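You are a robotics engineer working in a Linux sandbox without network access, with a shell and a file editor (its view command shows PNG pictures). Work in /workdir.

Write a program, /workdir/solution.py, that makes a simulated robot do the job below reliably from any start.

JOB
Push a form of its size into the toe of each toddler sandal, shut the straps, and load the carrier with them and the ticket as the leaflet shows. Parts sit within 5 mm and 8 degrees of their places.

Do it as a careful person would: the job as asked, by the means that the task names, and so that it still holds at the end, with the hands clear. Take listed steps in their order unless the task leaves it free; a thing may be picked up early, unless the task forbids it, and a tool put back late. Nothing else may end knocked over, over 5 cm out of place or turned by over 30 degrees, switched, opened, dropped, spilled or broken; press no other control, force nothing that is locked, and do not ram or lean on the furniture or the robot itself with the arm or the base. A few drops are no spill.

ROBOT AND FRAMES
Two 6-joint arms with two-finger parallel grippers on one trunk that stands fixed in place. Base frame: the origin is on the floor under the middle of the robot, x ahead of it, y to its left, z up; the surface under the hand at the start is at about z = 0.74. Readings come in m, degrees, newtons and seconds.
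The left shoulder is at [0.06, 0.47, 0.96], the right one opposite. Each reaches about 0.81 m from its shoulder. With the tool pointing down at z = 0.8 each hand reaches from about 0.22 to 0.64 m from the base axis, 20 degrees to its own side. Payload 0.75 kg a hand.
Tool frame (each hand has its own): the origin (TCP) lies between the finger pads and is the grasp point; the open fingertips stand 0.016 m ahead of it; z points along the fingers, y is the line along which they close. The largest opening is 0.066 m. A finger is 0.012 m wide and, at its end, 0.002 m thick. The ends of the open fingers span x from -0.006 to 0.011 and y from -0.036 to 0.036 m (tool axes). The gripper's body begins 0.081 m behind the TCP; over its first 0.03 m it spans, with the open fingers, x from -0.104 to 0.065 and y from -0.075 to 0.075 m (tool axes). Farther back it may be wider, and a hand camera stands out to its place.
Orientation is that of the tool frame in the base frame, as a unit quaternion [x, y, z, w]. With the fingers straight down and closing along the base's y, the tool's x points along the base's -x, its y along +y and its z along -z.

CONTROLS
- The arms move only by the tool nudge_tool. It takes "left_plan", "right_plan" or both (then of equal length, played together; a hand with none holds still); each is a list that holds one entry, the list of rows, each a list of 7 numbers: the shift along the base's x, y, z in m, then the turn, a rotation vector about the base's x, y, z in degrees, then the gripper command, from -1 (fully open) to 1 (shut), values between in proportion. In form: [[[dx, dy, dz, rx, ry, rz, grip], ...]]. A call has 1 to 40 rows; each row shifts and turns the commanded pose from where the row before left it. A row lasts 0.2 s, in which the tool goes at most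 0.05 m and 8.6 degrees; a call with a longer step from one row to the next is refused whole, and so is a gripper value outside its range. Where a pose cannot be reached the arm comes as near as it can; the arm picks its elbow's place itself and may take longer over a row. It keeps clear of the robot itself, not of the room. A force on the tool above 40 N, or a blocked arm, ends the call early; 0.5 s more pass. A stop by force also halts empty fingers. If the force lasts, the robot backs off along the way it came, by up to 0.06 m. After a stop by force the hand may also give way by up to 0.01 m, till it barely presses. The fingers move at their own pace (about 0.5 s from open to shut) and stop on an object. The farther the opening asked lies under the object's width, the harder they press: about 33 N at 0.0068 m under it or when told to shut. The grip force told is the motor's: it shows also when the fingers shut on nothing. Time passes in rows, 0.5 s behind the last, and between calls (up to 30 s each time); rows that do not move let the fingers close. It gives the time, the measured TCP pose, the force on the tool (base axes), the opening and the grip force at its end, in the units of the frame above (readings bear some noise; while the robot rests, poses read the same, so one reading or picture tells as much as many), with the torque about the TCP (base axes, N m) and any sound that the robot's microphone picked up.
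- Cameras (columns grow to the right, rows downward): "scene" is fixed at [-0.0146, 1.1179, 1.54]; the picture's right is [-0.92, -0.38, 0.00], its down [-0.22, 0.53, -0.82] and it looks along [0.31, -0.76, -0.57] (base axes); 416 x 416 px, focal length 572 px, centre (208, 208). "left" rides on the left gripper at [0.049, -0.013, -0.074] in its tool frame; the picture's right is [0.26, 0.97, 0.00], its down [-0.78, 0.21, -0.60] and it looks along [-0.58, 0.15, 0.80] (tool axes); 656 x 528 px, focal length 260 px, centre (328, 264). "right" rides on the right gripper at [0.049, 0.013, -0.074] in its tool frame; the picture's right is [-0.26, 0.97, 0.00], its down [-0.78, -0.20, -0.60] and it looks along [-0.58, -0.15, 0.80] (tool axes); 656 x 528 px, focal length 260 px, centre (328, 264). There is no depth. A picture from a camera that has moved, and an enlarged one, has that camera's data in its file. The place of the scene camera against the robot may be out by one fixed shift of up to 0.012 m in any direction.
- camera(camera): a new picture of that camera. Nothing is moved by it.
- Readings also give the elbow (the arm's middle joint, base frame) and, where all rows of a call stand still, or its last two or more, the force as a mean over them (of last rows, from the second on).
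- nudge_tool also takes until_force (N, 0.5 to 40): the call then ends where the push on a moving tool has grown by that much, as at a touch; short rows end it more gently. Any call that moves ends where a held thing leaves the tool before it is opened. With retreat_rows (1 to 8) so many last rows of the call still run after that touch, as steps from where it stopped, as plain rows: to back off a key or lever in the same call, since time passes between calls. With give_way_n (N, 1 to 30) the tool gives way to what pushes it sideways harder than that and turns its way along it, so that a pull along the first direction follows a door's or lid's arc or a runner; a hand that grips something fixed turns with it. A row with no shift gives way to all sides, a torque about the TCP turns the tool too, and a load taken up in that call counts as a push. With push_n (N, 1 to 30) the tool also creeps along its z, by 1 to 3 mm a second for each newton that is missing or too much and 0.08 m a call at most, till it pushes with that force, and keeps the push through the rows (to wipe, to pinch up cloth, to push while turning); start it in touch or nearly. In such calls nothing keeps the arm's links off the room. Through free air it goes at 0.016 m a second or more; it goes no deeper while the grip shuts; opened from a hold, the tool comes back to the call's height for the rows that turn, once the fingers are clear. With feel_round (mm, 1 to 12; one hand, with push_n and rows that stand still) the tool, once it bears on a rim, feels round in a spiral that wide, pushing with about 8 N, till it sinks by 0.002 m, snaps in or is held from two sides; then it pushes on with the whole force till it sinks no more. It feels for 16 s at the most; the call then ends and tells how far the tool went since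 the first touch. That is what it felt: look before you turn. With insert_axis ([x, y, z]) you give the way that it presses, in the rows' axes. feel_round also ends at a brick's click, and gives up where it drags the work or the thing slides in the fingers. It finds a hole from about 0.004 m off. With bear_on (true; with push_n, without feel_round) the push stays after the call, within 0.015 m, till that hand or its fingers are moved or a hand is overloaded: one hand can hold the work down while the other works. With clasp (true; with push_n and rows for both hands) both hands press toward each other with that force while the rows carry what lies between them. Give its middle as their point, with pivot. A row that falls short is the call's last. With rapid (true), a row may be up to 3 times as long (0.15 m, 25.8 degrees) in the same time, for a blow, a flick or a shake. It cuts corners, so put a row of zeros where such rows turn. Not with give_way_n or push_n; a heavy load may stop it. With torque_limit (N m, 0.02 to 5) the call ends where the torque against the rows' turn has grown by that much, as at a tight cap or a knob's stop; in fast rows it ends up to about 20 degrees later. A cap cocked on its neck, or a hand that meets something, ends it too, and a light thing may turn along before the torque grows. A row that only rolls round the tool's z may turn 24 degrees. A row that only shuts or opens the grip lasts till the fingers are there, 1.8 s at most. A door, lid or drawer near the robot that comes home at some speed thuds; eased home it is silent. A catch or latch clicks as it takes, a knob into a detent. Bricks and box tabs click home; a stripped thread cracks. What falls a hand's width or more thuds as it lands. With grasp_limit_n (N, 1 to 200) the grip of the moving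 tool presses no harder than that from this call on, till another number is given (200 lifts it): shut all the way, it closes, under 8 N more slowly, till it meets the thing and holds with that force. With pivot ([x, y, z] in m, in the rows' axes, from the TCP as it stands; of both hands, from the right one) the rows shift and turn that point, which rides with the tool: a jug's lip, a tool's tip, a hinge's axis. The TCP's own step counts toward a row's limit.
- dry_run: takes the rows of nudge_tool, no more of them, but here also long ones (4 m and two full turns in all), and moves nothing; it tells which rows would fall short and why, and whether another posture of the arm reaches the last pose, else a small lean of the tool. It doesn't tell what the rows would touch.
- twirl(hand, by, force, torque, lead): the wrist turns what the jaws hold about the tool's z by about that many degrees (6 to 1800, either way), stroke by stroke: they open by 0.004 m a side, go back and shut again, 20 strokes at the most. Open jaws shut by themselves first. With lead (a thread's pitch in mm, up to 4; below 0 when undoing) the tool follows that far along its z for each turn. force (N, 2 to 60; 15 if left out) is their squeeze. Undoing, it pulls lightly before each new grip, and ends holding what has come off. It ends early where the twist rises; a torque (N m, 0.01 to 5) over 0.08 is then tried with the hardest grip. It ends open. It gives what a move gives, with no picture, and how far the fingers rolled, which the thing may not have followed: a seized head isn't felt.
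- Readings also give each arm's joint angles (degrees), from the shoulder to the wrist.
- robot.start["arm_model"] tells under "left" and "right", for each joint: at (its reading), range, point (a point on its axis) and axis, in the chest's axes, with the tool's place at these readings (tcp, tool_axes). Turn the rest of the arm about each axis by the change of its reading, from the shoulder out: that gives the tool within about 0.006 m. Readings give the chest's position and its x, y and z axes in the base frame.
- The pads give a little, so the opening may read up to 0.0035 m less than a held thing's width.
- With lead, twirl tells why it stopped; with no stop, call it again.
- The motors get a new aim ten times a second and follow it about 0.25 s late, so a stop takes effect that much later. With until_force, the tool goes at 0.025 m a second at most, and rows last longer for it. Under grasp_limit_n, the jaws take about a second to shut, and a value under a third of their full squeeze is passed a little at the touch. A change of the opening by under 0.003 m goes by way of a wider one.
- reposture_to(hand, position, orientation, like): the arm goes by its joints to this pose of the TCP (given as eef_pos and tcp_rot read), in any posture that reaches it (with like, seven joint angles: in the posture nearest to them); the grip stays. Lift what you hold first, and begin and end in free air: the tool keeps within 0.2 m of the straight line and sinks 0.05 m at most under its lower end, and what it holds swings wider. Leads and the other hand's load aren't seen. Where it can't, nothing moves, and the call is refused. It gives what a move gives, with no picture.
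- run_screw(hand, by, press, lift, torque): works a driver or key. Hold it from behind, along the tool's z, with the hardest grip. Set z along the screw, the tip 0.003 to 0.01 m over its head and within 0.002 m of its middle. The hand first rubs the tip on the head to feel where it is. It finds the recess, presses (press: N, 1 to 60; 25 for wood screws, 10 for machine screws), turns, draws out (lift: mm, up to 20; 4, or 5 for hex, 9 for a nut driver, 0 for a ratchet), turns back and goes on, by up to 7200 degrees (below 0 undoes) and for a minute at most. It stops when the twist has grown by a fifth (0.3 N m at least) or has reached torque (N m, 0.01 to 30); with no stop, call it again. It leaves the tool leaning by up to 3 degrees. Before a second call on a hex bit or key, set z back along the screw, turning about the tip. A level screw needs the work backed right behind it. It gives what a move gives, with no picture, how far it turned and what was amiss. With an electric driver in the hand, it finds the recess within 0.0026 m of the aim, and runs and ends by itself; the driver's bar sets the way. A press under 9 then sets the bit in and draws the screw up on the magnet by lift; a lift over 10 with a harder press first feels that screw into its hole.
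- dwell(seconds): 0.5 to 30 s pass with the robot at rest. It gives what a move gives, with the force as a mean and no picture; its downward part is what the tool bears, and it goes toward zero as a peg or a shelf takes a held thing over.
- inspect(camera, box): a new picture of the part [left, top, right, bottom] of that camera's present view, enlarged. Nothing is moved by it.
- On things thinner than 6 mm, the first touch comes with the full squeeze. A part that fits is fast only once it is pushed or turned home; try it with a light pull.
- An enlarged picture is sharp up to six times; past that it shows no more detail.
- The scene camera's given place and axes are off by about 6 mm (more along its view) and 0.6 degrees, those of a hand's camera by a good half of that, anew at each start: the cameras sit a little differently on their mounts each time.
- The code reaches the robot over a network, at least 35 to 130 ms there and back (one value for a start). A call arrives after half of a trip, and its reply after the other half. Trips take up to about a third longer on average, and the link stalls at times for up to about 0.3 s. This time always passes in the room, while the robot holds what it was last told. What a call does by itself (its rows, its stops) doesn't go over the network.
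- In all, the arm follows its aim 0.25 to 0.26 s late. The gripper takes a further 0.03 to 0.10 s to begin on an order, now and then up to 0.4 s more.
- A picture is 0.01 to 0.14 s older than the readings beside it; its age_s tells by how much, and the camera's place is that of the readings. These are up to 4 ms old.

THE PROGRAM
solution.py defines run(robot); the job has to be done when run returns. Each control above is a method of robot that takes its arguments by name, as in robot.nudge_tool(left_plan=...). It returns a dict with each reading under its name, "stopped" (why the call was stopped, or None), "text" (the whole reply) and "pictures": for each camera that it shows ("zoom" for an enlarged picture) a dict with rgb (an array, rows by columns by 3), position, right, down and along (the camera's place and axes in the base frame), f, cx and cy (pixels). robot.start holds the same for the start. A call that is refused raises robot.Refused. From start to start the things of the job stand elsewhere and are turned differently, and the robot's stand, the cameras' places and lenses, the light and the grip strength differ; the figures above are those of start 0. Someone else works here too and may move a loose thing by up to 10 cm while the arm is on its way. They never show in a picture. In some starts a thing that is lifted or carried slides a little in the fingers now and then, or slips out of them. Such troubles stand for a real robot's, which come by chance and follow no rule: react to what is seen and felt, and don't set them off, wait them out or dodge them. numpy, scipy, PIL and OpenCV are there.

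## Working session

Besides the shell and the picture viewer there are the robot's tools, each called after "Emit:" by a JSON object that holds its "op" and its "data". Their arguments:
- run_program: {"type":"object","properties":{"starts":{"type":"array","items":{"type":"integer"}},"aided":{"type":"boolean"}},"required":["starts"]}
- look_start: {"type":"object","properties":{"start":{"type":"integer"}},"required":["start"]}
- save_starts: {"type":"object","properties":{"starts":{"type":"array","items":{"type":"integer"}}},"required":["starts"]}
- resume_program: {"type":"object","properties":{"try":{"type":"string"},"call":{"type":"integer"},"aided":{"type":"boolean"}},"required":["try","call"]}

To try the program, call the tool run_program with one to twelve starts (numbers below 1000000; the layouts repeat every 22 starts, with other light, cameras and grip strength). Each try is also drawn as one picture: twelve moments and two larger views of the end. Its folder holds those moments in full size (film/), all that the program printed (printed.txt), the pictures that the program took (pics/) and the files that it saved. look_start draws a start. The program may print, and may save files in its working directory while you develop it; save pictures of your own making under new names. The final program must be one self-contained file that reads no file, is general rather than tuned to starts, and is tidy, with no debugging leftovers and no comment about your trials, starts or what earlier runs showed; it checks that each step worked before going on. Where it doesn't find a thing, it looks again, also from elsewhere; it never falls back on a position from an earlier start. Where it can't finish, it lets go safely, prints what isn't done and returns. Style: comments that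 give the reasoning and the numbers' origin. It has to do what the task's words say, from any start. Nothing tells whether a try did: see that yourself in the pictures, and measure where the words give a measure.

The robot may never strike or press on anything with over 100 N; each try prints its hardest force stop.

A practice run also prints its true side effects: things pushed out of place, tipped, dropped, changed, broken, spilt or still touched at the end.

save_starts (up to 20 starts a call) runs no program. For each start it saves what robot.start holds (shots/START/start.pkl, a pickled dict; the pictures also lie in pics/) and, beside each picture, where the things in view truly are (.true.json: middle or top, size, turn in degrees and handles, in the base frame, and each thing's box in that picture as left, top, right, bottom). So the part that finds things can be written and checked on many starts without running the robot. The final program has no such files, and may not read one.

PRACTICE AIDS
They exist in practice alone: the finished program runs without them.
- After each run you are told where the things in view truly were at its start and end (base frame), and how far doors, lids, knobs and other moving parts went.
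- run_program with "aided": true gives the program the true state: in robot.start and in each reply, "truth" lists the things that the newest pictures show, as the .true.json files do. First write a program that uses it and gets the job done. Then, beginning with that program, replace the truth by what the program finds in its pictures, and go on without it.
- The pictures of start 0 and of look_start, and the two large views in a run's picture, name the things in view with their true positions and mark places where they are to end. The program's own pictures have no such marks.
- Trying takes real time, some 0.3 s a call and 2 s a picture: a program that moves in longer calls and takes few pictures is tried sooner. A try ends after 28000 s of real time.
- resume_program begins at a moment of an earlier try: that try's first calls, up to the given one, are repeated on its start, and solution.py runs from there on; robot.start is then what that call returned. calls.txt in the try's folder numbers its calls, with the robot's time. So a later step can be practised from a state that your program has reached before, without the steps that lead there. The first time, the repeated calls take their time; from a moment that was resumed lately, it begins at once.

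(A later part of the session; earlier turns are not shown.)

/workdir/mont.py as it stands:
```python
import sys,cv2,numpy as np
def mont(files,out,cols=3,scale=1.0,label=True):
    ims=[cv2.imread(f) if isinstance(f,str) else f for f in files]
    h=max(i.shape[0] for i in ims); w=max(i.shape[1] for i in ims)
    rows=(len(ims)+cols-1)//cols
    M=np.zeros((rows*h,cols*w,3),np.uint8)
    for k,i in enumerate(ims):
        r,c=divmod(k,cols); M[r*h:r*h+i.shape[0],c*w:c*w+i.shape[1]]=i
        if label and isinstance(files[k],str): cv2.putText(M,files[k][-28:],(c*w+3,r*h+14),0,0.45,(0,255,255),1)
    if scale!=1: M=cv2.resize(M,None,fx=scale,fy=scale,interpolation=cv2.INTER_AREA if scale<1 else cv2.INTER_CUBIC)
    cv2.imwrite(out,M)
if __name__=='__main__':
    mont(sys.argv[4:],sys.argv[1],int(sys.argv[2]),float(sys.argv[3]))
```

```bash
cd /workdir && cat src/p8_cell.py
```

```text
# ---------------------------------------------------------------- looking and getting about

# Heading, lean and side tilt (degrees, for the left hand) of the calibration views: spread so that every joint differs.
CALIBRATION_VIEWS = [(0, 10, -20), (-90, 10, 10), (170, -30, 0), (90, -10, -25), (-30, -15, 0)]
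# Places (x, y, lean) for the left hand. The fingers hide much of the lower half of the picture, so it
# takes three lookouts to see one half of the table; the other three are for a second look.
LOOKOUTS = [(0.42, 0.09, 14), (0.32, 0.24, 2), (0.42, 0.38, 14)]
OTHER_LOOKOUTS = [(0.47, 0.22, 25), (0.36, 0.5, 8), (0.28, 0.06, 0)]
PARKED = (0.28, 0.46, 0)
FOUND = 0.85        # a score of identify(); things score above 1, and patches of like colour mostly under 0.75


def high_pose(arm, x, y, lean):
    return frame((x, y * arm.side, TABLE + 0.35), pointing(0, lean * DEG))


class Cell(Planner):
    """The two arms with their cameras, and what they have seen."""

    def __init__(self, robot):
        super().__init__([Arm(robot, "left"), Arm(robot, "right")])
        self.robot, self.active = robot, None
        self.held, self.hold = None, None       # what the active hand holds, and the tool's pose in that thing's frame

    def look(self, arm, target=None, radius=None):
        """A picture of the hand's whole view, or of `radius` round the target."""
        if target is None:
            return View(arm, self.robot.camera(camera=arm.name)["pictures"][arm.name], True)
        wide = self.robot.start["pictures"][arm.name]
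        size = np.array(wide["rgb"].shape[1::-1])
        local = apply(inv(arm.camera_pose(arm.joints)), target)
        half = size / 2 * np.clip(1.15 * radius / local[2] * wide["f"] / (size[1] / 2), 1 / 6, 1)
        centre = np.clip(local[:2] / local[2] * wide["f"] + (wide["cx"], wide["cy"]), half, size - half)
        corners = [int(value) for value in np.r_[centre - half, centre + half]]
        return View(arm, self.robot.inspect(camera=arm.name, box=corners)["pictures"]["zoom"], False)

    def travel(self, arm, goal):
        """Bring the hand to the goal. One arm works at a time; the other waits at its own side."""
        if self.active not in (None, arm):
            self.park()
        self.active = arm
        solid, height = hand(arm.opening), CLEAR_HEIGHT
        if self.held:       # carried low, it falls least far if it slips
            solid, height = solid.joined(self.held.solid, inv(self.hold)), 0.035
        arm.follow(self.route(arm, solid, goal, self.obstacles(self.held), height))

    def park(self):
        if self.active:
            self.travel(self.active, high_pose(self.active, *PARKED))
            self.active = None

    def open_up(self, arm):
        """Lift the empty hand clear of everything and open it fully, which frees the camera's view."""
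        if arm is self.active and hand(FULL_OPENING).lowest(arm.goal) < TABLE + CLEAR_HEIGHT:
            arm.move(*self.overhead(arm, hand(FULL_OPENING), arm.goal, CLEAR_HEIGHT))
        if arm.grip > -1:
            arm.set_opening(FULL_OPENING, grasp_limit_n=200)

    def look_round(self, arm, target, directions, radius=None):
        """Pictures of the target, taken as nearly along the directions as the arm can."""
        self.open_up(arm)
        poses, sights = (np.concatenate(found) for found in zip(*(self.viewpoints(arm, target, far) for far in (0.24, 0.29, 0.36))))
        if not len(poses):
            raise Failed(f"the {arm.name} hand finds no place to look from")
        costs, views = 4 * np.linalg.norm(poses[:, :3, 3] - target, axis=1), []
        for direction in directions:
            way = np.abs(arm.solve(poses) - arm.wanted).max(axis=1)
            best = np.argmin(costs + np.arccos(np.clip(sights @ unit(direction), -1, 1)) + 0.15 * way)
            self.travel(arm, poses[best])
            views.append(self.look(arm, *((target, radius) if radius else ())))
            costs += np.maximum(30 * DEG - np.arccos(np.clip(sights @ sights[best], -1, 1)), 0) * 2       # the next from elsewhere
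        return views

    def in_front(self, thing):
        """The parts of the things that may hide this one."""
        return [part for other in self.things if other not in (thing, self.carrier) and gap(other.pose, thing.pose)[0] < thing.radius + 0.15
                for part in other.placed]

    # -- calibration

    def first_sighting(self, arm):
        for place in [LOOKOUTS[0], (0.42, 0.02, 22), (0.36, 0.02, 5), (0.45, 0.2, 20)]:
            arm.swing(high_pose(arm, *place))
            view = self.look(arm)
            carrier = rough_carrier_pose(view)
            if carrier is None:
                continue
            if self.carrier.pose is not None and abs(wrap(yaw_of(carrier) - yaw_of(self.carrier.pose))) > np.pi / 2:
                carrier = carrier @ HALF_TURN
            fit = fit_plate(view, carrier, (25, 12, 6, 3, 2))
            if fit:
                return view, carrier, fit
        raise Failed("the carrier is not to be seen")

    def calibrate(self):
        """The hands lie degrees off their readings. The carrier's outline, seen from all round, tells by how much."""
        sightings, places, views = [], [], []
        for arm in self.arms:
            arm.errors[:] = 0
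            arm.set_opening(FULL_OPENING)
            arm.swing(high_pose(arm, *PARKED))
        for arm in self.arms:
            view, carrier, fit = self.first_sighting(arm)
            places = places or [carrier]
            sightings.append((arm, view.joints, 0, *fit))
            misfit, used = adjust(self.arms, sightings, places), 0
            for heading, lean, side in CALIBRATION_VIEWS:
                self.carrier.pose = places[0]
                self.leaflet_foot = self.carrier.beads[:, 0].max() + 0.015
                wish = frame(R=pointing(heading * arm.side * DEG, lean * DEG, side * arm.side * DEG))
                options = [(gap(T, wish)[1] + 2 * aside, T) for aside in (0, 0.06, 0.12) for T in self.viewpoints(
                    arm, places[0][:3, 3] + (0, aside * arm.side, 0), 0.3, (heading + np.arange(-40, 41, 20)) * arm.side)[0]]
                if not options:
                    continue
                arm.swing(min(options, key=lambda option: option[0])[1])
                close = self.look(arm)
                fit = fit_plate(close, places[0], (30, 15, 8, 4, 2))
                if fit:
                    views.append(close)
                    sightings.append((arm, close.joints, 0, *fit))
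                    misfit, used = adjust(self.arms, sightings, places), used + 1
            arm.swing(high_pose(arm, *PARKED))
            if used < 4 or misfit.max() > 4:
                raise Failed("the views of the carrier do not agree")
        # The plate's outline is the same either way round; the white ticket holder tells which it is.
        rim = self.carrier.own_beads[self.carrier.own_beads[:, 2] > PLATE_TOP + MM, :3]
        for view in views:
            view.pose = view.arm.camera_pose(view.joints)
        self.carrier.pose = max(places[0], places[0] @ HALF_TURN,
                                key=lambda T: is_table(self.carrier.at(T).colours_in(views, rim)).mean())

    # -- finding things

    def track_carrier(self, views):
        """Follow the carrier, and its load with it, to where the views show it."""
        carrier = self.carrier
        for slack in 0, 0.12:
            if slack:
                guesses = [carrier.at(carrier.pose @ frame(R=rot(2, turn * DEG))) for turn in range(-40, 41, 4)]
                self.move_carrier(search(views, guesses, slack)[0][1].pose)
            pose, share, length = fit_outline(views, carrier.parts, carrier.pose, carrier.colours, (14, 8, 4, 2),
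                                              hiding=self.in_front(carrier))
            if share > 0.6 and length > 0.25:
                return self.move_carrier(pose)
        raise Failed("the carrier is not where it was")

    def support(self, place):
        """The height of what a thing stands on at this place (x, y)."""
        return TABLE + 0.01 * bool(np.all(np.abs(apply(inv(self.carrier.pose), (*place, TABLE))[:2]) < PLATE_HALF))

    def find(self, wanted, views):
        """Give each of the wanted things, which are alike in colour, its place; None where there is none for it."""
        kinds, places, spots = list({thing.name: thing for thing in wanted}.values()), [], []
        loaded = [apply(thing.pose, thing.parts[0]) for thing in self.load if isinstance(thing, Sandal)]
        for view in views:
            for place in blobs(view, kinds[0]):
                if all(np.linalg.norm(place - other) > 0.03 for other in places) and not any(within(sole, place, 0) for sole in loaded):
                    places.append(place)
        found = [identify(views, kinds, flat(*place, 0, self.support(place) + kinds[0].rest)) for place in places]
        for options in sorted(filter(None, found), key=lambda options: -options[0][0]):
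            if all(gap(options[0][1].pose, other[0][1].pose)[0] > 0.04 for other in spots):
                spots.append(options)
        best = [[max((option for option in options if option[1].name == thing.name), key=lambda option: option[0], default=(0, thing))
                 for options in spots] for thing in wanted]
        # The spare forms lie beyond the leaflet's foot.
        scores = np.array([[score and score - 5 * max(seen.pose[0, 3] - self.leaflet_foot - 0.08 * (seen.name == "ticket"), 0)
                            for score, seen in row] for row in best])
        for thing in wanted:
            thing.pose = None
        for row, column in zip(*linear_sum_assignment(scores, maximize=True)):
            if scores[row, column] > FOUND:
                wanted[row].pose = best[row][column][1].pose

    def survey(self):
        """Look over the whole table and find all that is not on the carrier yet."""
        groups = [[thing for thing in group if thing not in self.load]
                  for group in (self.sandals[:2], self.sandals[2:], self.forms, [self.ticket])]
        views = []
        for lookouts in LOOKOUTS, OTHER_LOOKOUTS:
            for arm in sorted(self.arms, key=lambda arm: arm is not self.active):
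                self.open_up(arm)
                for place in lookouts:
                    self.travel(arm, high_pose(arm, *place))
                    views.append(self.look(arm))
            self.track_carrier(views)
            for group in filter(None, groups):
                self.find(group, views)
            groups = [group for group in groups if any(thing.pose is None for thing in group)]
            if not groups:
                break
        if self.ticket.pose is not None and self.ticket not in self.load:
            self.stand.pose = raised(self.ticket.pose, -Ticket.rest)
        if self.floor is None:
            self.floor = np.vstack([thing.beads for thing in self.things if thing not in (self.stand, self.ticket)])
```

```bash
cd /workdir && cat src/p9_job.py dev/devlib.py dev/e12.py dev/sh.py dev/off.py dev/lg.py
```

```text
# ---------------------------------------------------------------- the job

IN_HAND = np.r_[4 * MM, 1 * MM, 4 * MM, 0.05, 0.15, 0.05]       # how a thing may shift between the pads (tool axes)
IN_POCKET = np.r_[0.01, 0.01, 2 * MM, 0.04, 0.02, 0.1]          # how a sandal may lie, perhaps on the pocket's rim


def from_behind(pose, turn, slope):
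    """The direction of a look from behind a thing, turned and sloping down by these angles (degrees)."""
    return pose[:3, :3] @ rot(2, turn * DEG) @ rot(1, slope * DEG)[:, 0]


class Job(Cell):
    """The steps of the leaflet. Each raises Failed if it finds that it has not worked."""

    def __init__(self, robot):
        super().__init__(robot)
        self.source = None      # where the held thing was taken from

    # -- taking and putting down

    def sight(self, thing, views, freedom=ON_TABLE, about=None, least_share=0.45):
        """Refine a thing's pose from close views."""
        pose, share, length = fit_outline(views, thing.parts, thing.pose, thing.colours, (9, 6, 4, 2), freedom, about,
                                          self.in_front(thing))
        if share < least_share or length < 0.05:
            raise Failed(f"the {thing.name} is not where it was")
        thing.pose = pose

    def check_grip(self, arm):
        low, high = self.held.held_opening
        if not low < arm.opening < high:
            raise Failed(f"the {self.held.name} is not between the fingers")

    def pick(self, arm, thing, hold):
        self.open_up(arm)
        self.travel(arm, approach(thing.pose @ hold)[-1])
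        self.sight(thing, [self.look(arm)])
        way = approach(thing.pose @ hold)
        arm.set_opening(thing.approach_opening, grasp_limit_n=thing.grip_force)
        try:
            arm.move(way[2], way[1], step=0.012, tolerance=0.001)
            arm.move(way[0], step=0.005, tolerance=0.0008)
            arm.set_opening(0)
            self.held, self.hold, self.source = thing, inv(thing.pose) @ arm.pose, thing.pose
            self.check_grip(arm)
            arm.move(way[1], raised(way[0], 0.03), step=0.007)
            self.check_grip(arm)
        except Failed:
            self.let_go(arm, thing.approach_opening, way[1:])
            raise

    def let_go(self, arm, opening, way):
        self.held = None
        arm.set_opening(opening, grasp_limit_n=200)
        arm.move(*way, step=0.008)

    def put_down(self, arm, pose):
        thing, way = self.held, approach(pose @ self.hold)
        self.travel(arm, raised(way[0], 0.03))
        self.check_grip(arm)
        arm.move(way[1], step=0.008, tolerance=0.0008)
        arm.move(raised(way[0], -0.0015), step=0.004, free=False)
        thing.pose = pose
        self.let_go(arm, thing.approach_opening, way[1:])

    def fetch(self, thing, goals):
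        """Take up the thing by a hold that suits its use, by way of a stop if need be. Returns the arm."""
        for _ in range(3):
            cost, arm, hold, stop = self.transfer(thing, goals)
            if cost == np.inf:
                break
            self.pick(arm, thing, hold)
            if stop is None:
                return arm
            self.put_down(arm, stop)
        raise Failed(f"no hand can bring the {thing.name} to its place")

    def sight_held(self, arm):
        """See how the held thing lies between the fingers. Returns the view."""
        self.check_grip(arm)
        view = self.look(arm)
        self.held.pose = view.tool @ inv(self.hold)
        pose, share, _ = fit_outline([view], self.held.parts, self.held.pose, self.held.colours, (9, 6, 4, 2), IN_HAND, view.tool)
        if share < 0.4:
            raise Failed(f"the {self.held.name} has turned in the fingers")
        self.held.pose, self.hold = pose, inv(pose) @ view.tool
        return view

    # -- the carrier

    def nearest_arm(self, pose):
        return min(self.arms, key=lambda arm: np.linalg.norm(arm.shoulder - pose[:3, 3]) - 0.12 * (arm is self.active))

    def check_carrier(self, arm):
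        self.track_carrier(self.look_round(arm, self.carrier.pose[:3, 3], [(0.3, 0, -1)]))

    def push_carrier(self, shift):
        if shift is None:
            return
        _, arm, way = self.carrier_stroke(shift)
        if arm is None:
            raise Failed("no hand can push the carrier")
        self.open_up(arm)
        self.travel(arm, way[0])
        arm.move(*way[1:-1], step=0.012, tolerance=0.0015)
        along, push = unit(way[-1][:3, 3] - way[-2][:3, 3]), self.carrier.pose[:3, :3] @ shift
        touch = first_touch(hand(FULL_OPENING), way[-1], along, self.carrier.beads)
        end = shifted(touch, push + 0.005 * unit(push))        # the soft arm trails by this much under the push
        try:
            arm.move(touch, end, step=0.005, free=False)
        finally:
            self.move_carrier(shifted(self.carrier.pose, push))
            arm.move(shifted(arm.pose, -0.012 * along), step=0.008)
        self.check_carrier(arm)

    # -- sandals

    def examine(self, sandal):
        """Look at a sandal on the carrier from two sides, and find whether it sits in its pocket. Returns the views."""
        views = self.look_round(self.nearest_arm(sandal.pose), apply(sandal.pose, sandal.middle),
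                                [from_behind(sandal.pose, turn, 58) for turn in (-50, 50)])
        self.track_carrier(views)
        self.sight(sandal, views, IN_POCKET)
        return views

    def is_seated(self, sandal):
        """A pocket has 3 mm of play and is 5 mm deep, so a sandal that is level and low and near enough is in it."""
        off = inv(self.carrier.place_of(sandal)) @ sandal.pose
        ends = box((-70, 70), (-25, 25), [0]) * sandal.scale * MM
        errors = apply(off, ends) - ends
        return np.abs(errors[:, :2]).max() < 4.5 * MM and errors[:, 2].max() < 3 * MM

    def seat(self, sandal):
        if sandal.pose is None:
            raise Failed(f"the {sandal.name} is not to be seen")
        if self.seating_cost(sandal) > 3:
            self.push_carrier(self.best_shift(lambda: self.seating_cost(sandal) + min(self.stuffing_cost(sandal), 15), 6))
        for _ in range(4):
            arm = self.fetch(sandal, self.accesses(sandal, self.carrier.place_of(sandal)))
            self.put_down(arm, self.carrier.place_of(sandal))
            self.examine(sandal)
            if self.is_seated(sandal):
                sandal.pose = flat(*sandal.pose[:2, 3], yaw_of(sandal.pose), self.carrier.place_of(sandal)[2, 3])
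                self.load.append(sandal)
                return
        raise Failed(f"the {sandal.name} does not go into its pocket")

    # -- forms

    def insert_form(self, sandal):
        self.push_carrier(self.best_shift(lambda: self.stuffing_cost(sandal), 6.5))
        forms = [form for form in self.forms if form.size == sandal.size and form not in self.load and form.pose is not None]
        if not forms:
            raise Failed(f"no form {sandal.size} is to be seen")
        goals = self.insertions(forms[0], sandal)
        form = min(forms, key=lambda form: self.transfer(form, goals)[0])
        arm = self.fetch(form, goals)
        self.sight_held(arm)
        for again in True, False:
            _, way = self.insertion(arm, form, sandal, self.hold, 30)
            if way is None:
                raise Failed(f"the {form.name} lies badly in the fingers")
            if again:
                self.travel(arm, raised(way[-1], 0.02))
                self.sight(sandal, [self.sight_held(arm)], np.r_[1.5 * MM, 1.5 * MM, 1e-5, 1e-5, 1e-5, 0.01])
        arm.move(way[-1], step=0.008, tolerance=0.0008)
        try:
            arm.move(*way[-2:5:-1], step=0.004, tolerance=0.0012)
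            arm.move(*way[5::-1], step=0.004, free=False)
            self.check_grip(arm)
        except Failed:
            arm.move(*way[len(way) // 2:], step=0.006)
            raise
        self.let_go(arm, arm.opening + 0.007, way[1::2] + way[-1:])
        released = inv(sandal.pose) @ way[0] @ inv(self.hold)
        form.pose, sandal.form = sandal.pose @ frame((released[0, 3], 0, FOOTBED * sandal.scale * MM)), form
        self.load.append(form)

    def sight_form(self, sandal):
        """How far the form in the sandal is from home."""
        form = sandal.form
        views = self.look_round(self.nearest_arm(sandal.pose), apply(sandal.pose, sandal.middle),
                                [from_behind(sandal.pose, turn, 65) for turn in (-50, 50)], 0.1)
        self.sight(sandal, views, np.r_[0.01, 0.01, 1e-5, 1e-5, 1e-5, 0.05])
        pose, share, _ = fit_outline(views, form.parts, form.pose, form.colours, (12, 8, 5, 3, 2), hiding=sandal.placed[1:])
        form.pose = pose
        return FORM_HOME * sandal.scale * MM - (inv(sandal.pose) @ pose)[0, 3]

    def push_form(self, sandal):
        form = sandal.form
        for extra in 0.0055, 0.008, 0.011:
            _, arm, way = self.form_stroke(sandal, form)
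            if arm is None:
                raise Failed(f"no hand can push the {form.name}")
            home, ahead = sandal.pose @ frame(mm(FORM_HOME, 0, FOOTBED) * sandal.scale), sandal.pose[:3, 0]
            end = shifted(first_touch(hand(PUSH_OPENING), way[-1], ahead, form.at(home).beads), extra * ahead)
            self.open_up(arm)
            arm.set_opening(PUSH_OPENING)
            self.travel(arm, way[0])
            arm.move(*way[1:4], step=0.006, tolerance=0.0012)
            try:
                arm.move(end, step=0.004, free=False)
            finally:
                form.pose = home
                arm.move(shifted(end, -0.014 * ahead), raised(shifted(end, -0.016 * ahead), 0.03), step=0.008)
            if self.sight_form(sandal) < 2.5 * MM:
                return
        raise Failed(f"the {form.name} does not go home in the {sandal.name}")

    # -- straps

    def shut_strap(self, sandal):
        _, arm, way = self.strap_stroke(sandal)
        if arm is None:
            raise Failed(f"no hand can reach the strap of the {sandal.name}")
        self.open_up(arm)
        arm.set_opening(0)
        self.travel(arm, way[0])
        arm.move(way[1], step=0.008, tolerance=0.0015)
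        shut = sandal.at(sandal.pose)
        shut.strap = 0
        touch = first_touch(hand(0), way[-1], (0, 0, -1), shut.beads[len(sandal.body_beads):])
        clicks = arm.clicks
        try:
            arm.move(*way[2:], touch, step=0.006, free=False)
            for press in 0.002, 0.004, 0.006, 0.008:
                if arm.clicks == clicks:
                    arm.move(raised(touch, -press), step=0.002, free=False)
        finally:
            arm.move(raised(touch, 0.03), step=0.008)
        if arm.clicks == clicks:
            raise Failed(f"the strap of the {sandal.name} has not caught")
        sandal.strap = 0

    # -- the ticket

    def load_ticket(self):
        ticket = self.ticket
        if ticket.pose is None:
            raise Failed("the ticket is not to be seen")
        arm = self.nearest_arm(ticket.pose)
        views = self.look_round(arm, apply(ticket.pose, ticket.middle), [from_behind(np.eye(4), turn, 50) for turn in (-30, 50)], 0.08)
        self.sight(self.stand, views)
        ticket.pose = raised(self.stand.pose, Ticket.rest)
        self.sight(ticket, views, np.r_[1 * MM, 1 * MM, 1 * MM, 0.02, 0.06, 0.03])
        self.push_carrier(self.best_shift(lambda: self.ticket_plan()[0], 4))
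        cost, arm, hold, slot = self.ticket_plan()
        if cost == np.inf:
            raise Failed("no hand can bring the ticket to its holder")
        self.pick(arm, ticket, hold)
        self.sight_held(arm)
        over = Carrier.holder_top - slot[2, 3]
        self.travel(arm, raised(self.carrier.pose @ slot @ self.hold, over + 0.012))
        self.track_carrier([self.sight_held(arm)])
        T = self.carrier.pose @ slot @ self.hold
        arm.move(raised(T, over + 0.004), step=0.005, tolerance=0.0005)
        arm.move(raised(T, 0.001), step=0.003, free=False)
        self.let_go(arm, FULL_OPENING, approach(T)[-1:])
        ticket.pose = self.carrier.pose @ slot
        self.load.append(ticket)

    # -- the whole

    def recover(self):
        """After a step has failed: put back what the hand holds, and look where everything is now."""
        arm = self.active
        if self.held:
            try:
                self.check_grip(arm)
                self.put_down(arm, self.source)
            except Failed:
                self.held = None
        self.survey()

    def persist(self, step, *things, tries=4):
        for _ in range(tries):
            try:
                return step(*things)
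            except Failed as failure:
                print(f"{failure}; looking again")
                self.recover()
        raise Failed("giving up")

    def steps(self):
        return [(step, sandal) for sandal in self.sandals
                for step in (self.seat, self.insert_form, self.push_form, self.shut_strap)] + [(self.load_ticket,)]


import pickle,os,time,traceback,sys
np.set_printoptions(precision=4,suppress=True,linewidth=160)
LOG=[]; LAGS=[]; OUT=[]; ROBOT=[None]
def ps(T): return 'None' if T is None else '(%.1f %.1f %.1f | y%.1f p%.1f r%.1f)'%(*(T[:3,3]*1e3),*Rotation.from_matrix(T[:3,:3]).as_euler('ZYX',degrees=True))
def pos(x,y,z): return np.array([x,y,z])*MM
def note(*a):
    if ROBOT[0]: OUT.append('%4d/%3d '%(ROBOT[0].n,len(LOG)-1)+' '.join(map(str,a)))
def callers(k,n=2):
    f=sys._getframe(k); out=[]
    while f and len(out)<n:
        if f.f_code.co_name not in('traced','<listcomp>','look','look_round','vinit'): out.append(f.f_code.co_name)
        f=f.f_back
    return '<'.join(out)
_vinit=View.__init__
def vinit(self,arm,picture,wide):
    _vinit(self,arm,picture,wide)
    if getattr(arm.robot,'counting',0):
        pic=dict(picture); pic['rgb']=cv2.imencode('.png',picture['rgb'])[1]
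        self.log=dict(tag=callers(2),n=arm.robot.n,arm=arm.name,pic=pic,joints=self.joints,opening=arm.opening,pose=self.pose,errors=arm.errors.copy(),mount=arm.mount,shoulder=arm.shoulder,truth=arm.robot.truth,wide=wide,white=np.median(arm.whites,axis=0)); LOG.append(self.log)
View.__init__=vinit
_fit=fit_outline
def fit_outline(views,parts,pose,colours,reaches,freedom=ON_TABLE,about=None,hiding=()):
    r=_fit(views,parts,pose,colours,reaches,freedom,about,hiding); c=callers(2)
    if ROBOT[0] and not c.startswith('identify'):
        note('   fit',c,colours[0].__name__,'d',ps(inv(pose)@r[0]),'share %.2f len %.2f'%r[1:])
        for v in views: v.log.setdefault('ov',[]).extend(apply(r[0],p) for p in parts); v.log.setdefault('fits',[]).append((colours[0].__name__,pose,r,hiding))
    return r
def save(**kw):
    pickle.dump(dict(log=LOG,lags=LAGS,**kw),open('log.pkl','wb')); open('trace.txt','w').write('\n'.join(OUT)+'\n')
class Counting:
    counting=1
    def __init__(s,robot,n=0): s.__dict__.update(r=robot,n=n,start=robot.start,Refused=robot.Refused,truth=None); ROBOT[0]=s
    def __getattr__(s,k):
        if k.startswith('__'): raise AttributeError(k)
        f=getattr(s.r,k)
        def g(*a,**kw):
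            s.n+=1; r=f(*a,**kw)
            if r.get('pictures'): s.truth=r.get('truth')
            for l in r['text'].split('\n'):
                if 'heard' in l: note('   SOUND',l[:80])
            if r.get('stopped'): note('   STOP',r['stopped'])
            return r
        return g
def brief(x):
    if isinstance(x,(Thing,Arm)): return x.name
    if isinstance(x,np.ndarray): return ps(x) if x.shape==(4,4) else str((x*1e3).round()) if x.size<4 else '..'
    if isinstance(x,(float,np.floating)): return '%.4f'%x
    if isinstance(x,(list,tuple)): return '[%s]'%','.join(map(brief,x)) if len(x)<5 else '..'
    return str(x)[:20]
def trace(cls,name,result=False):
    f=getattr(cls,name)
    def traced(self,*a,**kw):
        if not result: note(name,*map(brief,a))
        r=f(self,*a,**kw)
        if result: note(' ',name,brief(a[0]) if a else '','->',brief(r))
        return r
    traced.__name__=name; setattr(cls,name,traced)
for _n in 'survey seat insert_form push_form shut_strap load_ticket pick put_down push_carrier recover'.split(): trace(Job,_n)
for _n in 'is_seated sight_form'.split(): trace(Job,_n,True)
_follow=Arm.follow
def follow(self,path,free=True,trim=0.0,**kw):
    q0=self.joints.copy(); _follow(self,path,free,trim,**kw); d=difference(self.pose,self.goal)
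    LAGS.append(dict(n=self.robot.n,arm=self.name,tag=callers(3,2),q0=q0,path=np.array(path),q=self.joints.copy(),slack=self.slack.copy(),free=free,trim=trim,d=d,stick=self.stick.copy(),op=self.opening,grip=self.grip,lead=self.lead(self.wanted)+trim,command=self.command))
    if np.linalg.norm(d[:3])>.003 or not(free or np.any(trim)): note('   lag',callers(3,2),(d[:3]*1e3).round(1),(d[3:]/DEG).round(1),'op',self.opening)
Arm.follow=follow
_chk=Job.check_grip
def check_grip(self,arm): note('   grip',arm.opening); _chk(self,arm)
Job.check_grip=check_grip
_seated=Job.is_seated
def is_seated(self,s): note('   off',ps(inv(self.carrier.place_of(s))@s.pose)); return _seated(self,s)
Job.is_seated=is_seated
class _P(pickle.Pickler):
    def persistent_id(s,o):
        if isinstance(o,Counting): return 'robot'
        if (isinstance(o,type) or callable(o)) and globals().get(getattr(o,'__name__',None)) is o and getattr(o,'__module__',0)==Arm.__module__: return 'c:'+o.__name__
def checkpoint(robot,state,tag=''):
    for a in state[0].arms: a.reply={k:v for k,v in a.reply.items() if k!='pictures'}
    with open(f'ck{robot.n}.pkl','wb') as f: _P(f).dump((robot.start,state))
    note('CHECKPOINT',robot.n,tag)
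def restore(robot,run,n):
    class U(pickle.Unpickler):
        def persistent_load(s,k): return robot if k=='robot' else globals()[k[2:]]
    robot.n=n; robot.start,state=U(open(f'/workdir/runs/{run}/ck{n}.pkl','rb')).load(); return state
RESUME=None
def run(robot):
    robot=Counting(robot); t=time.process_time(); j=None
    try:
        if RESUME: j,k0=restore(robot,*RESUME)
        else:
            j,k0=Job(robot),0
            j.calibrate(); j.survey()
            for th in j.things: note(th.name,ps(th.pose))
        for k,step in list(enumerate(j.steps()))[k0:]:
            checkpoint(robot,(j,k),step[0].__name__)
            j.persist(*step,tries=2)
        j.open_up(j.active); j.park()
    except Exception as e: print('FAILED',repr(e)); note(traceback.format_exc())
    finally: print('calls',robot.n,'pics',len(LOG),'cpu %.0f'%(time.process_time()-t)); save(errors=[a.errors for a in j.arms],carrier=j.carrier.pose)
from vw import *
import glob
def lastrun(): return sorted(glob.glob('/workdir/runs/[0-9]*'))[-1].split('/')[-1]
def load(run):
    D=pickle.load(open(f'/workdir/runs/{run}/log.pkl','rb'))
    for l in D['log']:
        if l['pic']['rgb'].ndim<3: l['pic']['rgb']=cv2.imdecode(l['pic']['rgb'],1)
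    return D
def draw(l,g=1,i=''):
    im=(255*(l['pic']['rgb'][...,::-1]/255)**g).astype(np.uint8)
    for P in l.get('ov',[]): cv2.polylines(im,[(cv2.convexHull(projl(l,P).astype(np.float32)).clip(-3000,3000)*16-8).astype(np.int32)],True,(0,255,0),1,cv2.LINE_AA,4)
    cv2.putText(im,'%s %s %s'%(i,l['arm'][0],l['tag']),(5,22),0,.7,(0,255,255),2); return im
if __name__=='__main__':
    run=lastrun() if sys.argv[1]=='-' else sys.argv[1]
    L=load(run)['log']; A=sys.argv[4:]
    def ok(i,l):
        for a in A:
            if a[0].isdigit():
                lo,_,hi=a.partition('-')
                if int(lo)<=i<=int(hi or lo): return True
            elif l['tag'].startswith(a): return True
        return not A
    S=[draw(l,.8,i) for i,l in enumerate(L) if ok(i,l)]
    mont(S,'/workdir/tmp/m.png',int(sys.argv[2]),float(sys.argv[3])); print(run,len(S),'of',len(L))
from sh import *
from pl1 import world,mkarm,layout
def views_of(run,idx=None):
    D=pickle.load(open(f'/workdir/runs/{run}/log.pkl','rb')); st=int(run.split('start')[1]); A={n:mkarm(n,st) for n in('left','right')}; V={}
    for i,l in enumerate(D['log']):
        if idx is not None and i not in idx: continue
        l['pic']['rgb']=cv2.imdecode(l['pic']['rgb'],1)
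        a=A[l['arm']]; a.mount=l['mount']; a.shoulder=l['shoulder']; a.errors=l['errors']; a.whites=[l['white']]; a.reply={l['arm']+'_opening':l['opening']}
        v=View(a,l['pic'],False); v.log=l; V[i]=v
    return D,V
def thing_of(name,parts0):
    for t in [Sandal(24,1),Sandal(24,-1),Sandal(21,1),Sandal(21,-1),Form(24),Form(21),Ticket(),Stand(),Carrier()]:
        if t.parts[0].shape==parts0.shape and np.allclose(t.parts[0],parts0,atol=1e-5): return t
def edges_img(v,th,pose,reach=4,hiding=(),size=600,crop=True):
    placed=[apply(pose,p) for p in th.parts]; pixel=np.linalg.norm(v.pose[:3,3]-pose[:3,3])/v.focal
    pts,px,nm=outline(v,placed,max(2*MM/pixel,2)); seen=lookup(v.fingers|covered(v,hiding,grow=int(v.focal/100)),px)==0; px,nm=px[seen],nm[seen]
    off,found=find_edges(v,px,nm,max(reach*MM/pixel,1.5),*th.colours)
    lo,hi=px.min(0)-15,px.max(0)+15; k=size/(hi-lo).max(); M=np.array([[k,0,-k*lo[0]+k/2-.5],[0,k,-k*lo[1]+k/2-.5]])
    im=cv2.warpAffine((255*(v.log['pic']['rgb'][...,::-1]/255)**.7).astype(np.uint8),M,(size,size),flags=cv2.INTER_CUBIC)
    for p,n,o,f in zip(px,nm,off,found):
        q=((p-lo)*k).astype(int).tolist(); cv2.circle(im,q,2,(0,255,0) if f and abs(o)*pixel<2.5*np.hypot(.4*MM,.4*pixel) else (0,0,255) if f else (255,128,0),-1)
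        if f: cv2.line(im,q,((p+o*n-lo)*k).astype(int).tolist(),(0,255,255),1)
    return im
def true_of(v,word): return [t for t in v.log['truth'] or [] if word in t['name']]
if __name__=='__main__':
    run=lastrun() if sys.argv[1]=='-' else sys.argv[1]; idx=[int(a.split(':')[0]) for a in sys.argv[2:]]; D,V=views_of(run,idx); S=[]
    for a,i in zip(sys.argv[2:],idx):
        v=V[i]; k=int(a.split(':')[1]) if ':' in a else -1; name,p0,r=v.log['fits'][k][:3]
        n={'is_pink':5,'is_yellow':5,'is_plate':2}.get(name,1); start=sum({'is_pink':5,'is_yellow':5,'is_plate':2}.get(f[0],1) for f in v.log['fits'][:k])
        th=thing_of(name,apply(inv(r[0]),v.log['ov'][start])); S.append(edges_img(v,th,r[0],hiding=v.log['fits'][k][3] if len(v.log['fits'][k])>3 else ()))
        print(i,th.name,ps(p0),ps(r[0]),r[1:])
    mont(S,'/workdir/tmp/m.png',3,1)
from off import *
D=pickle.load(open(f'/workdir/runs/{sys.argv[1]}/log.pkl','rb')); lo,hi=map(int,sys.argv[2:4])
np.set_printoptions(precision=2,suppress=True,linewidth=200,floatmode='fixed',sign=' ')
for l in D['lags']:
    if lo<=l['n']<=hi:
        P=np.vstack([l['q0'],l['path']]); 
        print(l['n'],l['arm'][0],l['tag'][:9].ljust(9),'%2d'%len(l['path']),'d',np.round(l['d'][:3]*1e3,1),'qerr',(l['q']-P[-1])/DEG,'last',((P[-1]-P[max(-3,-len(P))])/DEG)[:3],'sl',l['slack'][:3],'trim',(np.zeros(6)+l['trim'])[:3]/DEG)
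print(l['stick']/DEG)
```

View /workdir/start0/pics/000_scene.png

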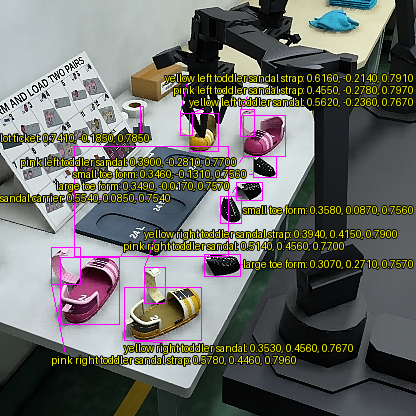

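```bash
cd /workdir && ls runs | tail -8; cat runs/023_start6/trace.txt | head -90; cat dev/vw.py dev/pl1.py
```

```text
021_start17
021_start19
021_start2
021_start3
022_start8
023_start6
023_start8
x11
   3/ -1    lag calibrate<run [-1.2  0.5 -3.1] [ 0.3  0.2 -0.2] op 0.0662
   5/ -1    lag calibrate<run [-0.2  0.2 -3.5] [-0.   0.2  0. ] op 0.066
   9/  0    lag calibrate<run [-0.5  1.3 -4.6] [0.4 0.4 0.2] op 0.0662
  37/ 11 survey
  52/ 17    fit track_carrier<survey is_plate d (0.2 0.0 0.0 | y0.0 p0.0 r0.0) share 0.89 len 3.41
  52/ 17 carrier (532.6 -88.7 740.0 | y2.9 p0.0 r0.0)
  52/ 17 ticket stand (618.9 -452.4 740.0 | y36.3 p-0.0 r0.0)
  52/ 17 ticket (618.9 -452.4 747.5 | y36.3 p-0.0 r0.0)
  52/ 17 sandal 24 L (322.5 -467.8 740.0 | y109.7 p-0.0 r-0.0)
  52/ 17 sandal 24 R (582.5 237.0 740.0 | y7.3 p0.0 r-0.0)
  52/ 17 sandal 21 L (511.8 -399.2 740.0 | y98.6 p-0.0 r-0.0)
  52/ 17 sandal 21 R (377.1 291.1 740.0 | y62.0 p-0.0 r0.0)
  52/ 17 form 24 (328.0 -121.5 740.0 | y118.5 p0.0 r0.0)
  52/ 17 form 24 (335.9 145.3 740.0 | y-90.5 p0.0 r-0.0)
  52/ 17 form 21 (326.9 11.8 740.0 | y-167.4 p0.0 r-0.0)
  52/ 17 form 21 (351.0 -284.9 740.0 | y-47.8 p0.0 r0.0)
  52/ 17 CHECKPOINT 52 seat
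  52/ 17 seat sandal 24 L
  52/ 17 pick right sandal 24 L (-50.9 -29.6 44.6 | y165.2 p10.0 r-180.0)
  54/ 18    fit sight<pick is_pink d (0.0 0.0 0.0 | y0.0 p0.0 r0.0) share 0.00 len 0.00
  54/ 18 recover
  54/ 18 survey
  70/ 24    fit track_carrier<survey is_plate d (0.1 0.1 0.0 | y-0.0 p0.0 r0.0) share 0.89 len 3.38
  70/ 24 seat sandal 24 L
  70/ 24 pick right sandal 24 L (-50.9 -29.6 44.6 | y165.2 p10.0 r-180.0)
  73/ 25    fit sight<pick is_pink d (-0.4 -0.9 0.0 | y-0.2 p-0.0 r0.0) share 0.48 len 0.48
  84/ 25    grip 0.0042
  85/ 25    grip 0.0042
  85/ 25 put_down right (490.9 0.0 752.0 | y0.0 p0.0 r0.0)
  87/ 25    grip 0.0042
  90/ 25    lag put_down<fetch [-0.7 -0.7  1.5] [-0.1  0.1 -0.1] op 0.0042
  92/ 25 pick left sandal 24 L (-50.9 29.6 44.6 | y-165.2 p10.0 r180.0)
  97/ 26    fit sight<pick is_pink d (-1.9 3.1 0.0 | y3.8 p-0.0 r0.0) share 0.73 len 0.50
 104/ 26    grip 0.0045
 105/ 26    lag pick<fetch [ 0.6  1.7 -4.5] [ 0.2  0.3 -0.1] op 0.0045
 105/ 26    grip 0.0045
 105/ 26 put_down left (512.7 68.1 747.0 | y2.9 p0.0 r0.0)
 106/ 26    grip 0.0044
 110/ 26    lag put_down<seat [-0.3  0.9  2.6] [0.1 0.  0.2] op 0.0045
 118/ 28    fit track_carrier<examine is_plate d (0.5 -0.0 0.0 | y0.1 p-0.0 r-0.0) share 0.77 len 0.74
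 118/ 28    fit sight<examine is_pink d (-1.1 -3.4 4.5 | y-3.0 p-1.1 r-3.6) share 0.69 len 1.31
 118/ 28    off (-1.3 -3.4 4.5 | y-3.1 p-1.1 r-3.6)
 118/ 28   is_seated sandal 24 L -> False
 118/ 28 pick left sandal 24 L (-50.9 29.6 44.6 | y-165.2 p10.0 r180.0)
 120/ 29    fit sight<pick is_pink d (-0.7 0.4 0.0 | y0.6 p0.0 r-0.0) share 0.79 len 0.49
 126/ 29    grip 0.0046
 127/ 29    grip 0.0043
 127/ 29 put_down left (512.9 68.1 747.0 | y3.0 p0.0 r0.0)
 128/ 29    grip 0.0043
 136/ 29    lag put_down<seat [-1.9  1.2  3.5] [-0.  -0.2 -0.1] op 0.0045
 144/ 31    fit track_carrier<examine is_plate d (0.1 0.1 0.0 | y-0.0 p-0.0 r-0.0) share 0.78 len 0.73
 144/ 31    fit sight<examine is_pink d (-2.9 -3.9 4.4 | y-5.1 p-1.3 r-3.7) share 0.69 len 1.33
 144/ 31    off (-3.1 -4.0 4.4 | y-5.1 p-1.3 r-3.7)
 144/ 31   is_seated sandal 24 L -> False
 144/ 31 pick left sandal 24 L (-50.9 29.6 44.6 | y-165.2 p10.0 r180.0)
 146/ 32    fit sight<pick is_pink d (-0.4 0.2 0.0 | y0.7 p0.0 r0.0) share 0.79 len 0.49
 150/ 32    lag move<pick [ 3.9 -2.7  3.4] [-0.5 -0.5 -0.3] op 0.0262
 155/ 32    grip 0.0044
 156/ 32    grip 0.0044
 156/ 32 put_down left (513.0 68.1 747.0 | y3.0 p0.0 r0.0)
 157/ 32    grip 0.0044
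 160/ 32    lag put_down<seat [-0.4  0.2  2.8] [-0.1 -0.1  0.2] op 0.0044
 168/ 34    fit track_carrier<examine is_plate d (-0.8 0.1 0.0 | y0.1 p-0.0 r-0.0) share 0.77 len 0.73
 168/ 34    fit sight<examine is_pink d (-0.3 -2.5 4.5 | y-2.3 p-1.1 r-2.9) share 0.66 len 1.31
 168/ 34    off (0.8 -2.6 4.5 | y-2.4 p-1.1 r-2.9)
 168/ 34   is_seated sandal 24 L -> False
 168/ 34 pick left sandal 24 L (-50.9 29.6 44.6 | y-165.2 p10.0 r180.0)
 169/ 34    lag pick<fetch [ 0.5 -1.7  2.8] [0.1 0.  0.1] op 0.0658
 170/ 35    fit sight<pick is_pink d (-0.7 0.8 0.0 | y0.5 p0.0 r-0.0) share 0.81 len 0.48
 179/ 35    grip 0.0044
 180/ 35    grip 0.0044
 180/ 35 put_down left (512.0 68.2 747.0 | y3.1 p0.0 r0.0)
 181/ 35    grip 0.0043
 189/ 35    lag put_down<seat [ 1.4 -1.   4.3] [-0.  -0.2 -0.1] op 0.0044
 197/ 37    fit track_carrier<examine is_plate d (0.2 -0.1 0.0 | y-0.0 p-0.0 r-0.0) share 0.78 len 0.75
 197/ 37    fit sight<examine is_pink d (-0.4 -4.1 4.6 | y-5.2 p-1.3 r-3.5) share 0.70 len 1.32
 197/ 37    off (-0.8 -4.0 4.6 | y-5.1 p-1.3 r-3.5)
 197/ 37   is_seated sandal 24 L -> False
 197/ 37 recover
 197/ 37 survey
 198/ 37    lag survey<recover [-0.  -1.1  3.7] [-0.3 -0.5 -0.1] op 0.0663
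 207/ 40    lag survey<recover [1.6 1.4 2.3] [-0.3 -0.1 -0.1] op 0.066
 212/ 43    fit track_carrier<survey is_plate d (-0.0 -0.2 0.0 | y-0.1 p0.0 r0.0) share 0.88 len 3.32
 212/ 43 Traceback (most recent call last):
  File "solution.py", line 2031, in run
    j.persist(*step,tries=2)
    ~~~~~~~~~^^^^^^^^^^^^^^^
  File "solution.py", line 1930, in persist
    raise Failed("giving up")
<run_path>.Failed: giving up
import sys; sys.path.insert(0,'/workdir/dev'); sys.path.insert(0,'/workdir')
from lib import *
from mont import mont
def load(run): return pickle.load(open(f'/workdir/runs/{run}/log.pkl','rb'))
def upright(l,img=None):
    img=l['pic']['rgb'][...,::-1].copy() if img is None else img
    R=l['pose'][:3,:3]; p=l['pic']; h,w=img.shape[:2]
    ray=R@unit(np.array([(w/2-p['cx'])/p['f'],(h/2-p['cy'])/p['f'],1]))
    x=unit(np.cross(ray,[0,0,1.])); y=np.cross(ray,x)
    K=np.array([[p['f'],0,p['cx']],[0,p['f'],p['cy']],[0,0,1]]); f2=p['f']/(R.T@ray)[2]**1.5
    K2=np.array([[f2,0,w/2],[0,f2,h/2],[0,0,1]])
    out=cv2.warpPerspective(img,K2@np.array([x,y,ray])@R@np.linalg.inv(K),(w,h),flags=cv2.INTER_CUBIC)
    cv2.putText(out,l['tag'],(5,22),0,.8,(0,255,255),2); return out
if __name__=='__main__':
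    L=load(sys.argv[1])['log']; S=[l for l in L if any(l['tag'].startswith(t) for t in sys.argv[4:])]
    mont([upright(l) for l in S],'/workdir/tmp/m.png',int(sys.argv[2]),float(sys.argv[3])); print(len(S))
def projl(l,P):
    X=apply(inv(l['pose']),P); p=l['pic']; return X[...,:2]/X[...,2:]*p['f']+[p['cx'],p['cy']]
def rectify(l,T,ax,level,ur,vr,res=.25,grid=10,gamma=1):
    "ax: two axis indices of T's frame for image right and up; level: third coordinate (mm)"
    u,v=np.meshgrid(np.arange(ur[0],ur[1],res)+res/2,np.arange(vr[1],vr[0],-res)-res/2)
    P=np.zeros(u.shape+(3,))+level; P[...,ax[0]]=u; P[...,ax[1]]=v
    uv=projl(l,apply(T,P*MM)).astype(np.float32)-.5
    im=cv2.remap(l['pic']['rgb'][...,::-1].copy(),uv[...,0],uv[...,1],cv2.INTER_CUBIC)
    im=(255*(im/255.)**gamma).astype(np.uint8)
    if grid:
        ov=im.copy()
        for a in range(int(np.ceil(ur[0]/grid))*grid,int(ur[1]),grid):
            x=int(round((a-ur[0])/res)); cv2.line(ov,(x,0),(x,9999),(0,255,0) if a else (255,255,0),1)
            if a%(2*grid)==0: cv2.putText(im,str(a),(x+1,12),0,.4,(0,0,255),1);cv2.putText(ov,str(a),(x+1,12),0,.4,(0,0,255),1)
        for a in range(int(np.ceil(vr[0]/grid))*grid,int(vr[1]),grid):
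            y=int(round((vr[1]-a)/res)); cv2.line(ov,(0,y),(9999,y),(0,255,0) if a else (255,255,0),1)
            if a%(2*grid)==0: cv2.putText(im,str(a),(1,y-1),0,.4,(0,0,255),1);cv2.putText(ov,str(a),(1,y-1),0,.4,(0,0,255),1)
        im=cv2.addWeighted(im,.7,ov,.3,0)
    return im
def hcat(ims,out='/workdir/tmp/m.png'):
    h=max(i.shape[0] for i in ims); r=np.hstack([np.pad(i,((0,h-i.shape[0]),(0,6),(0,0))) for i in ims])
    if out: cv2.imwrite(out,r)
    return r
def vcat(ims,out='/workdir/tmp/m.png'):
    w=max(i.shape[1] for i in ims); r=np.vstack([np.pad(i,((0,6),(0,w-i.shape[1]),(0,0))) for i in ims])
    if out: cv2.imwrite(out,r)
    return r
import sys; sys.path.insert(0,'/workdir/dev'); sys.path.insert(0,'/workdir')
from lib import *
import json,glob,time
class Rb: pass
def mkarm(name,st=8):
    r=Rb(); r.start=pickle.load(open(f'/workdir/shots/{st%22}/start.pkl','rb')); return Arm(r,name)
def layout(st):
    th={}
    for f in glob.glob(f'/workdir/shots/{st}/pics/*.true.json'):
        for t in json.load(open(f))['things']: th[(t['name'],tuple(t['centre']))]=t
    out={}
    for (n,_),t in sorted(th.items()):
        if 'yaw' not in t: continue
        T=flat(t['centre'][0],t['centre'][1],(t['yaw']+90)*DEG)
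        if 'toddler sandal' in n and 'strap' not in n: T=T@frame(pos(7*(1 if 'pink' in n else .895),0,0))
        out.setdefault(n,[]).append(T)
    return out
def world(st):
    Y=layout(st); P=Planner([mkarm('left',st),mkarm('right',st)]); P.carrier.pose=Y['sandal carrier'][0]
    for s in P.sandals: s.pose=Y[f"{'pink' if s.size==24 else 'yellow'} {'left' if s.foot>0 else 'right'} toddler sandal"][0]
    for f,T in zip(P.forms,Y['large toe form']+Y['small toe form']): f.pose=T
    P.stand.pose=Y['lot ticket'][0]; P.ticket.pose=raised(P.stand.pose,.0075)
    P.leaflet_foot=P.carrier.beads[:,0].max()+.015
    P.floor=np.vstack([t.beads[:,:2] for t in [P.carrier]+P.sandals+P.forms if t.pose is not None])
    return P
def carry(P,th,goals):
    out=''
    for _ in range(3):
        c,arm,hold,stop=P.transfer(th,goals); out+=' %s%.1f'%(arm.name[0],c)
        if stop is None: return out
        out+='>(%.2f %.2f%s)'%(stop[0,3],stop[1,3],'c'*int(stop[2,3]>.745)); th.pose=stop
    return out+'!!'
def shift(P,f,easy):
    d=P.best_shift(f,easy)
    if d is None: return np.zeros(3)
    P.move_carrier(P.carrier.pose@frame(d)); return d
if __name__=='__main__':
  for st in map(int,sys.argv[1:]):
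    P=world(st); tot=0; t=time.time()
    for s in P.sandals:
        c0=P.seating_cost(s); d=shift(P,lambda:P.seating_cost(s)+min(P.stuffing_cost(s),15),6) if c0>3 else np.zeros(3); tot+=d; line='%2d %s %4.1f'%(st,s.name[7:],c0)
        if d.any(): line+=' SHIFT%s->%.1f'%((d[:2]*1e3).round(),P.seating_cost(s))
        line+=carry(P,s,P.accesses(s,P.carrier.place_of(s))); s.pose=P.carrier.place_of(s); P.load.append(s)
        c0=P.stuffing_cost(s); d=shift(P,lambda:P.stuffing_cost(s),6.5); tot+=d
        if d.any(): line+=' | %.1f SHIFT%s'%(c0,(d[:2]*1e3).round())
        F=[f for f in P.forms if f.size==s.size and f not in P.load and f.pose is not None] or [Form(s.size,flat(.33,0,0))]; G=P.insertions(F[0],s)
        f=min(F,key=lambda f:P.transfer(f,G)[0]); line+=' | ins%.1f'%G.min()+carry(P,f,G)
        f.pose=s.pose@frame(mm(0,0,FOOTBED*s.scale)); P.load.append(f); line+=' push%.1f'%P.form_stroke(s,f)[0]
        f.pose=s.pose@frame(mm(FORM_HOME,0,FOOTBED)*s.scale); line+=' strap%.1f'%P.strap_stroke(s)[0]; s.strap=0
        print(line,flush=True)
    c0=P.ticket_plan()[0]; d=shift(P,lambda:P.ticket_plan()[0],4); tot+=d
    print('%2d ticket %.1f shift %s -> %.1f; total %s back %.1f  %.0fs'%(st,c0,(d[:2]*1e3).round(),P.ticket_plan()[0],(tot[:2]*1e3).round(),P.carrier_stroke(-tot)[0] if abs(tot[1])>.001 else 0,time.time()-t),flush=True)
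```

```bash
cd /workdir/dev && export OMP_NUM_THREADS=1 && python3 sh.py 023_start6 2 0.9 25-28
```

```text
023_start6 4 of 44
```

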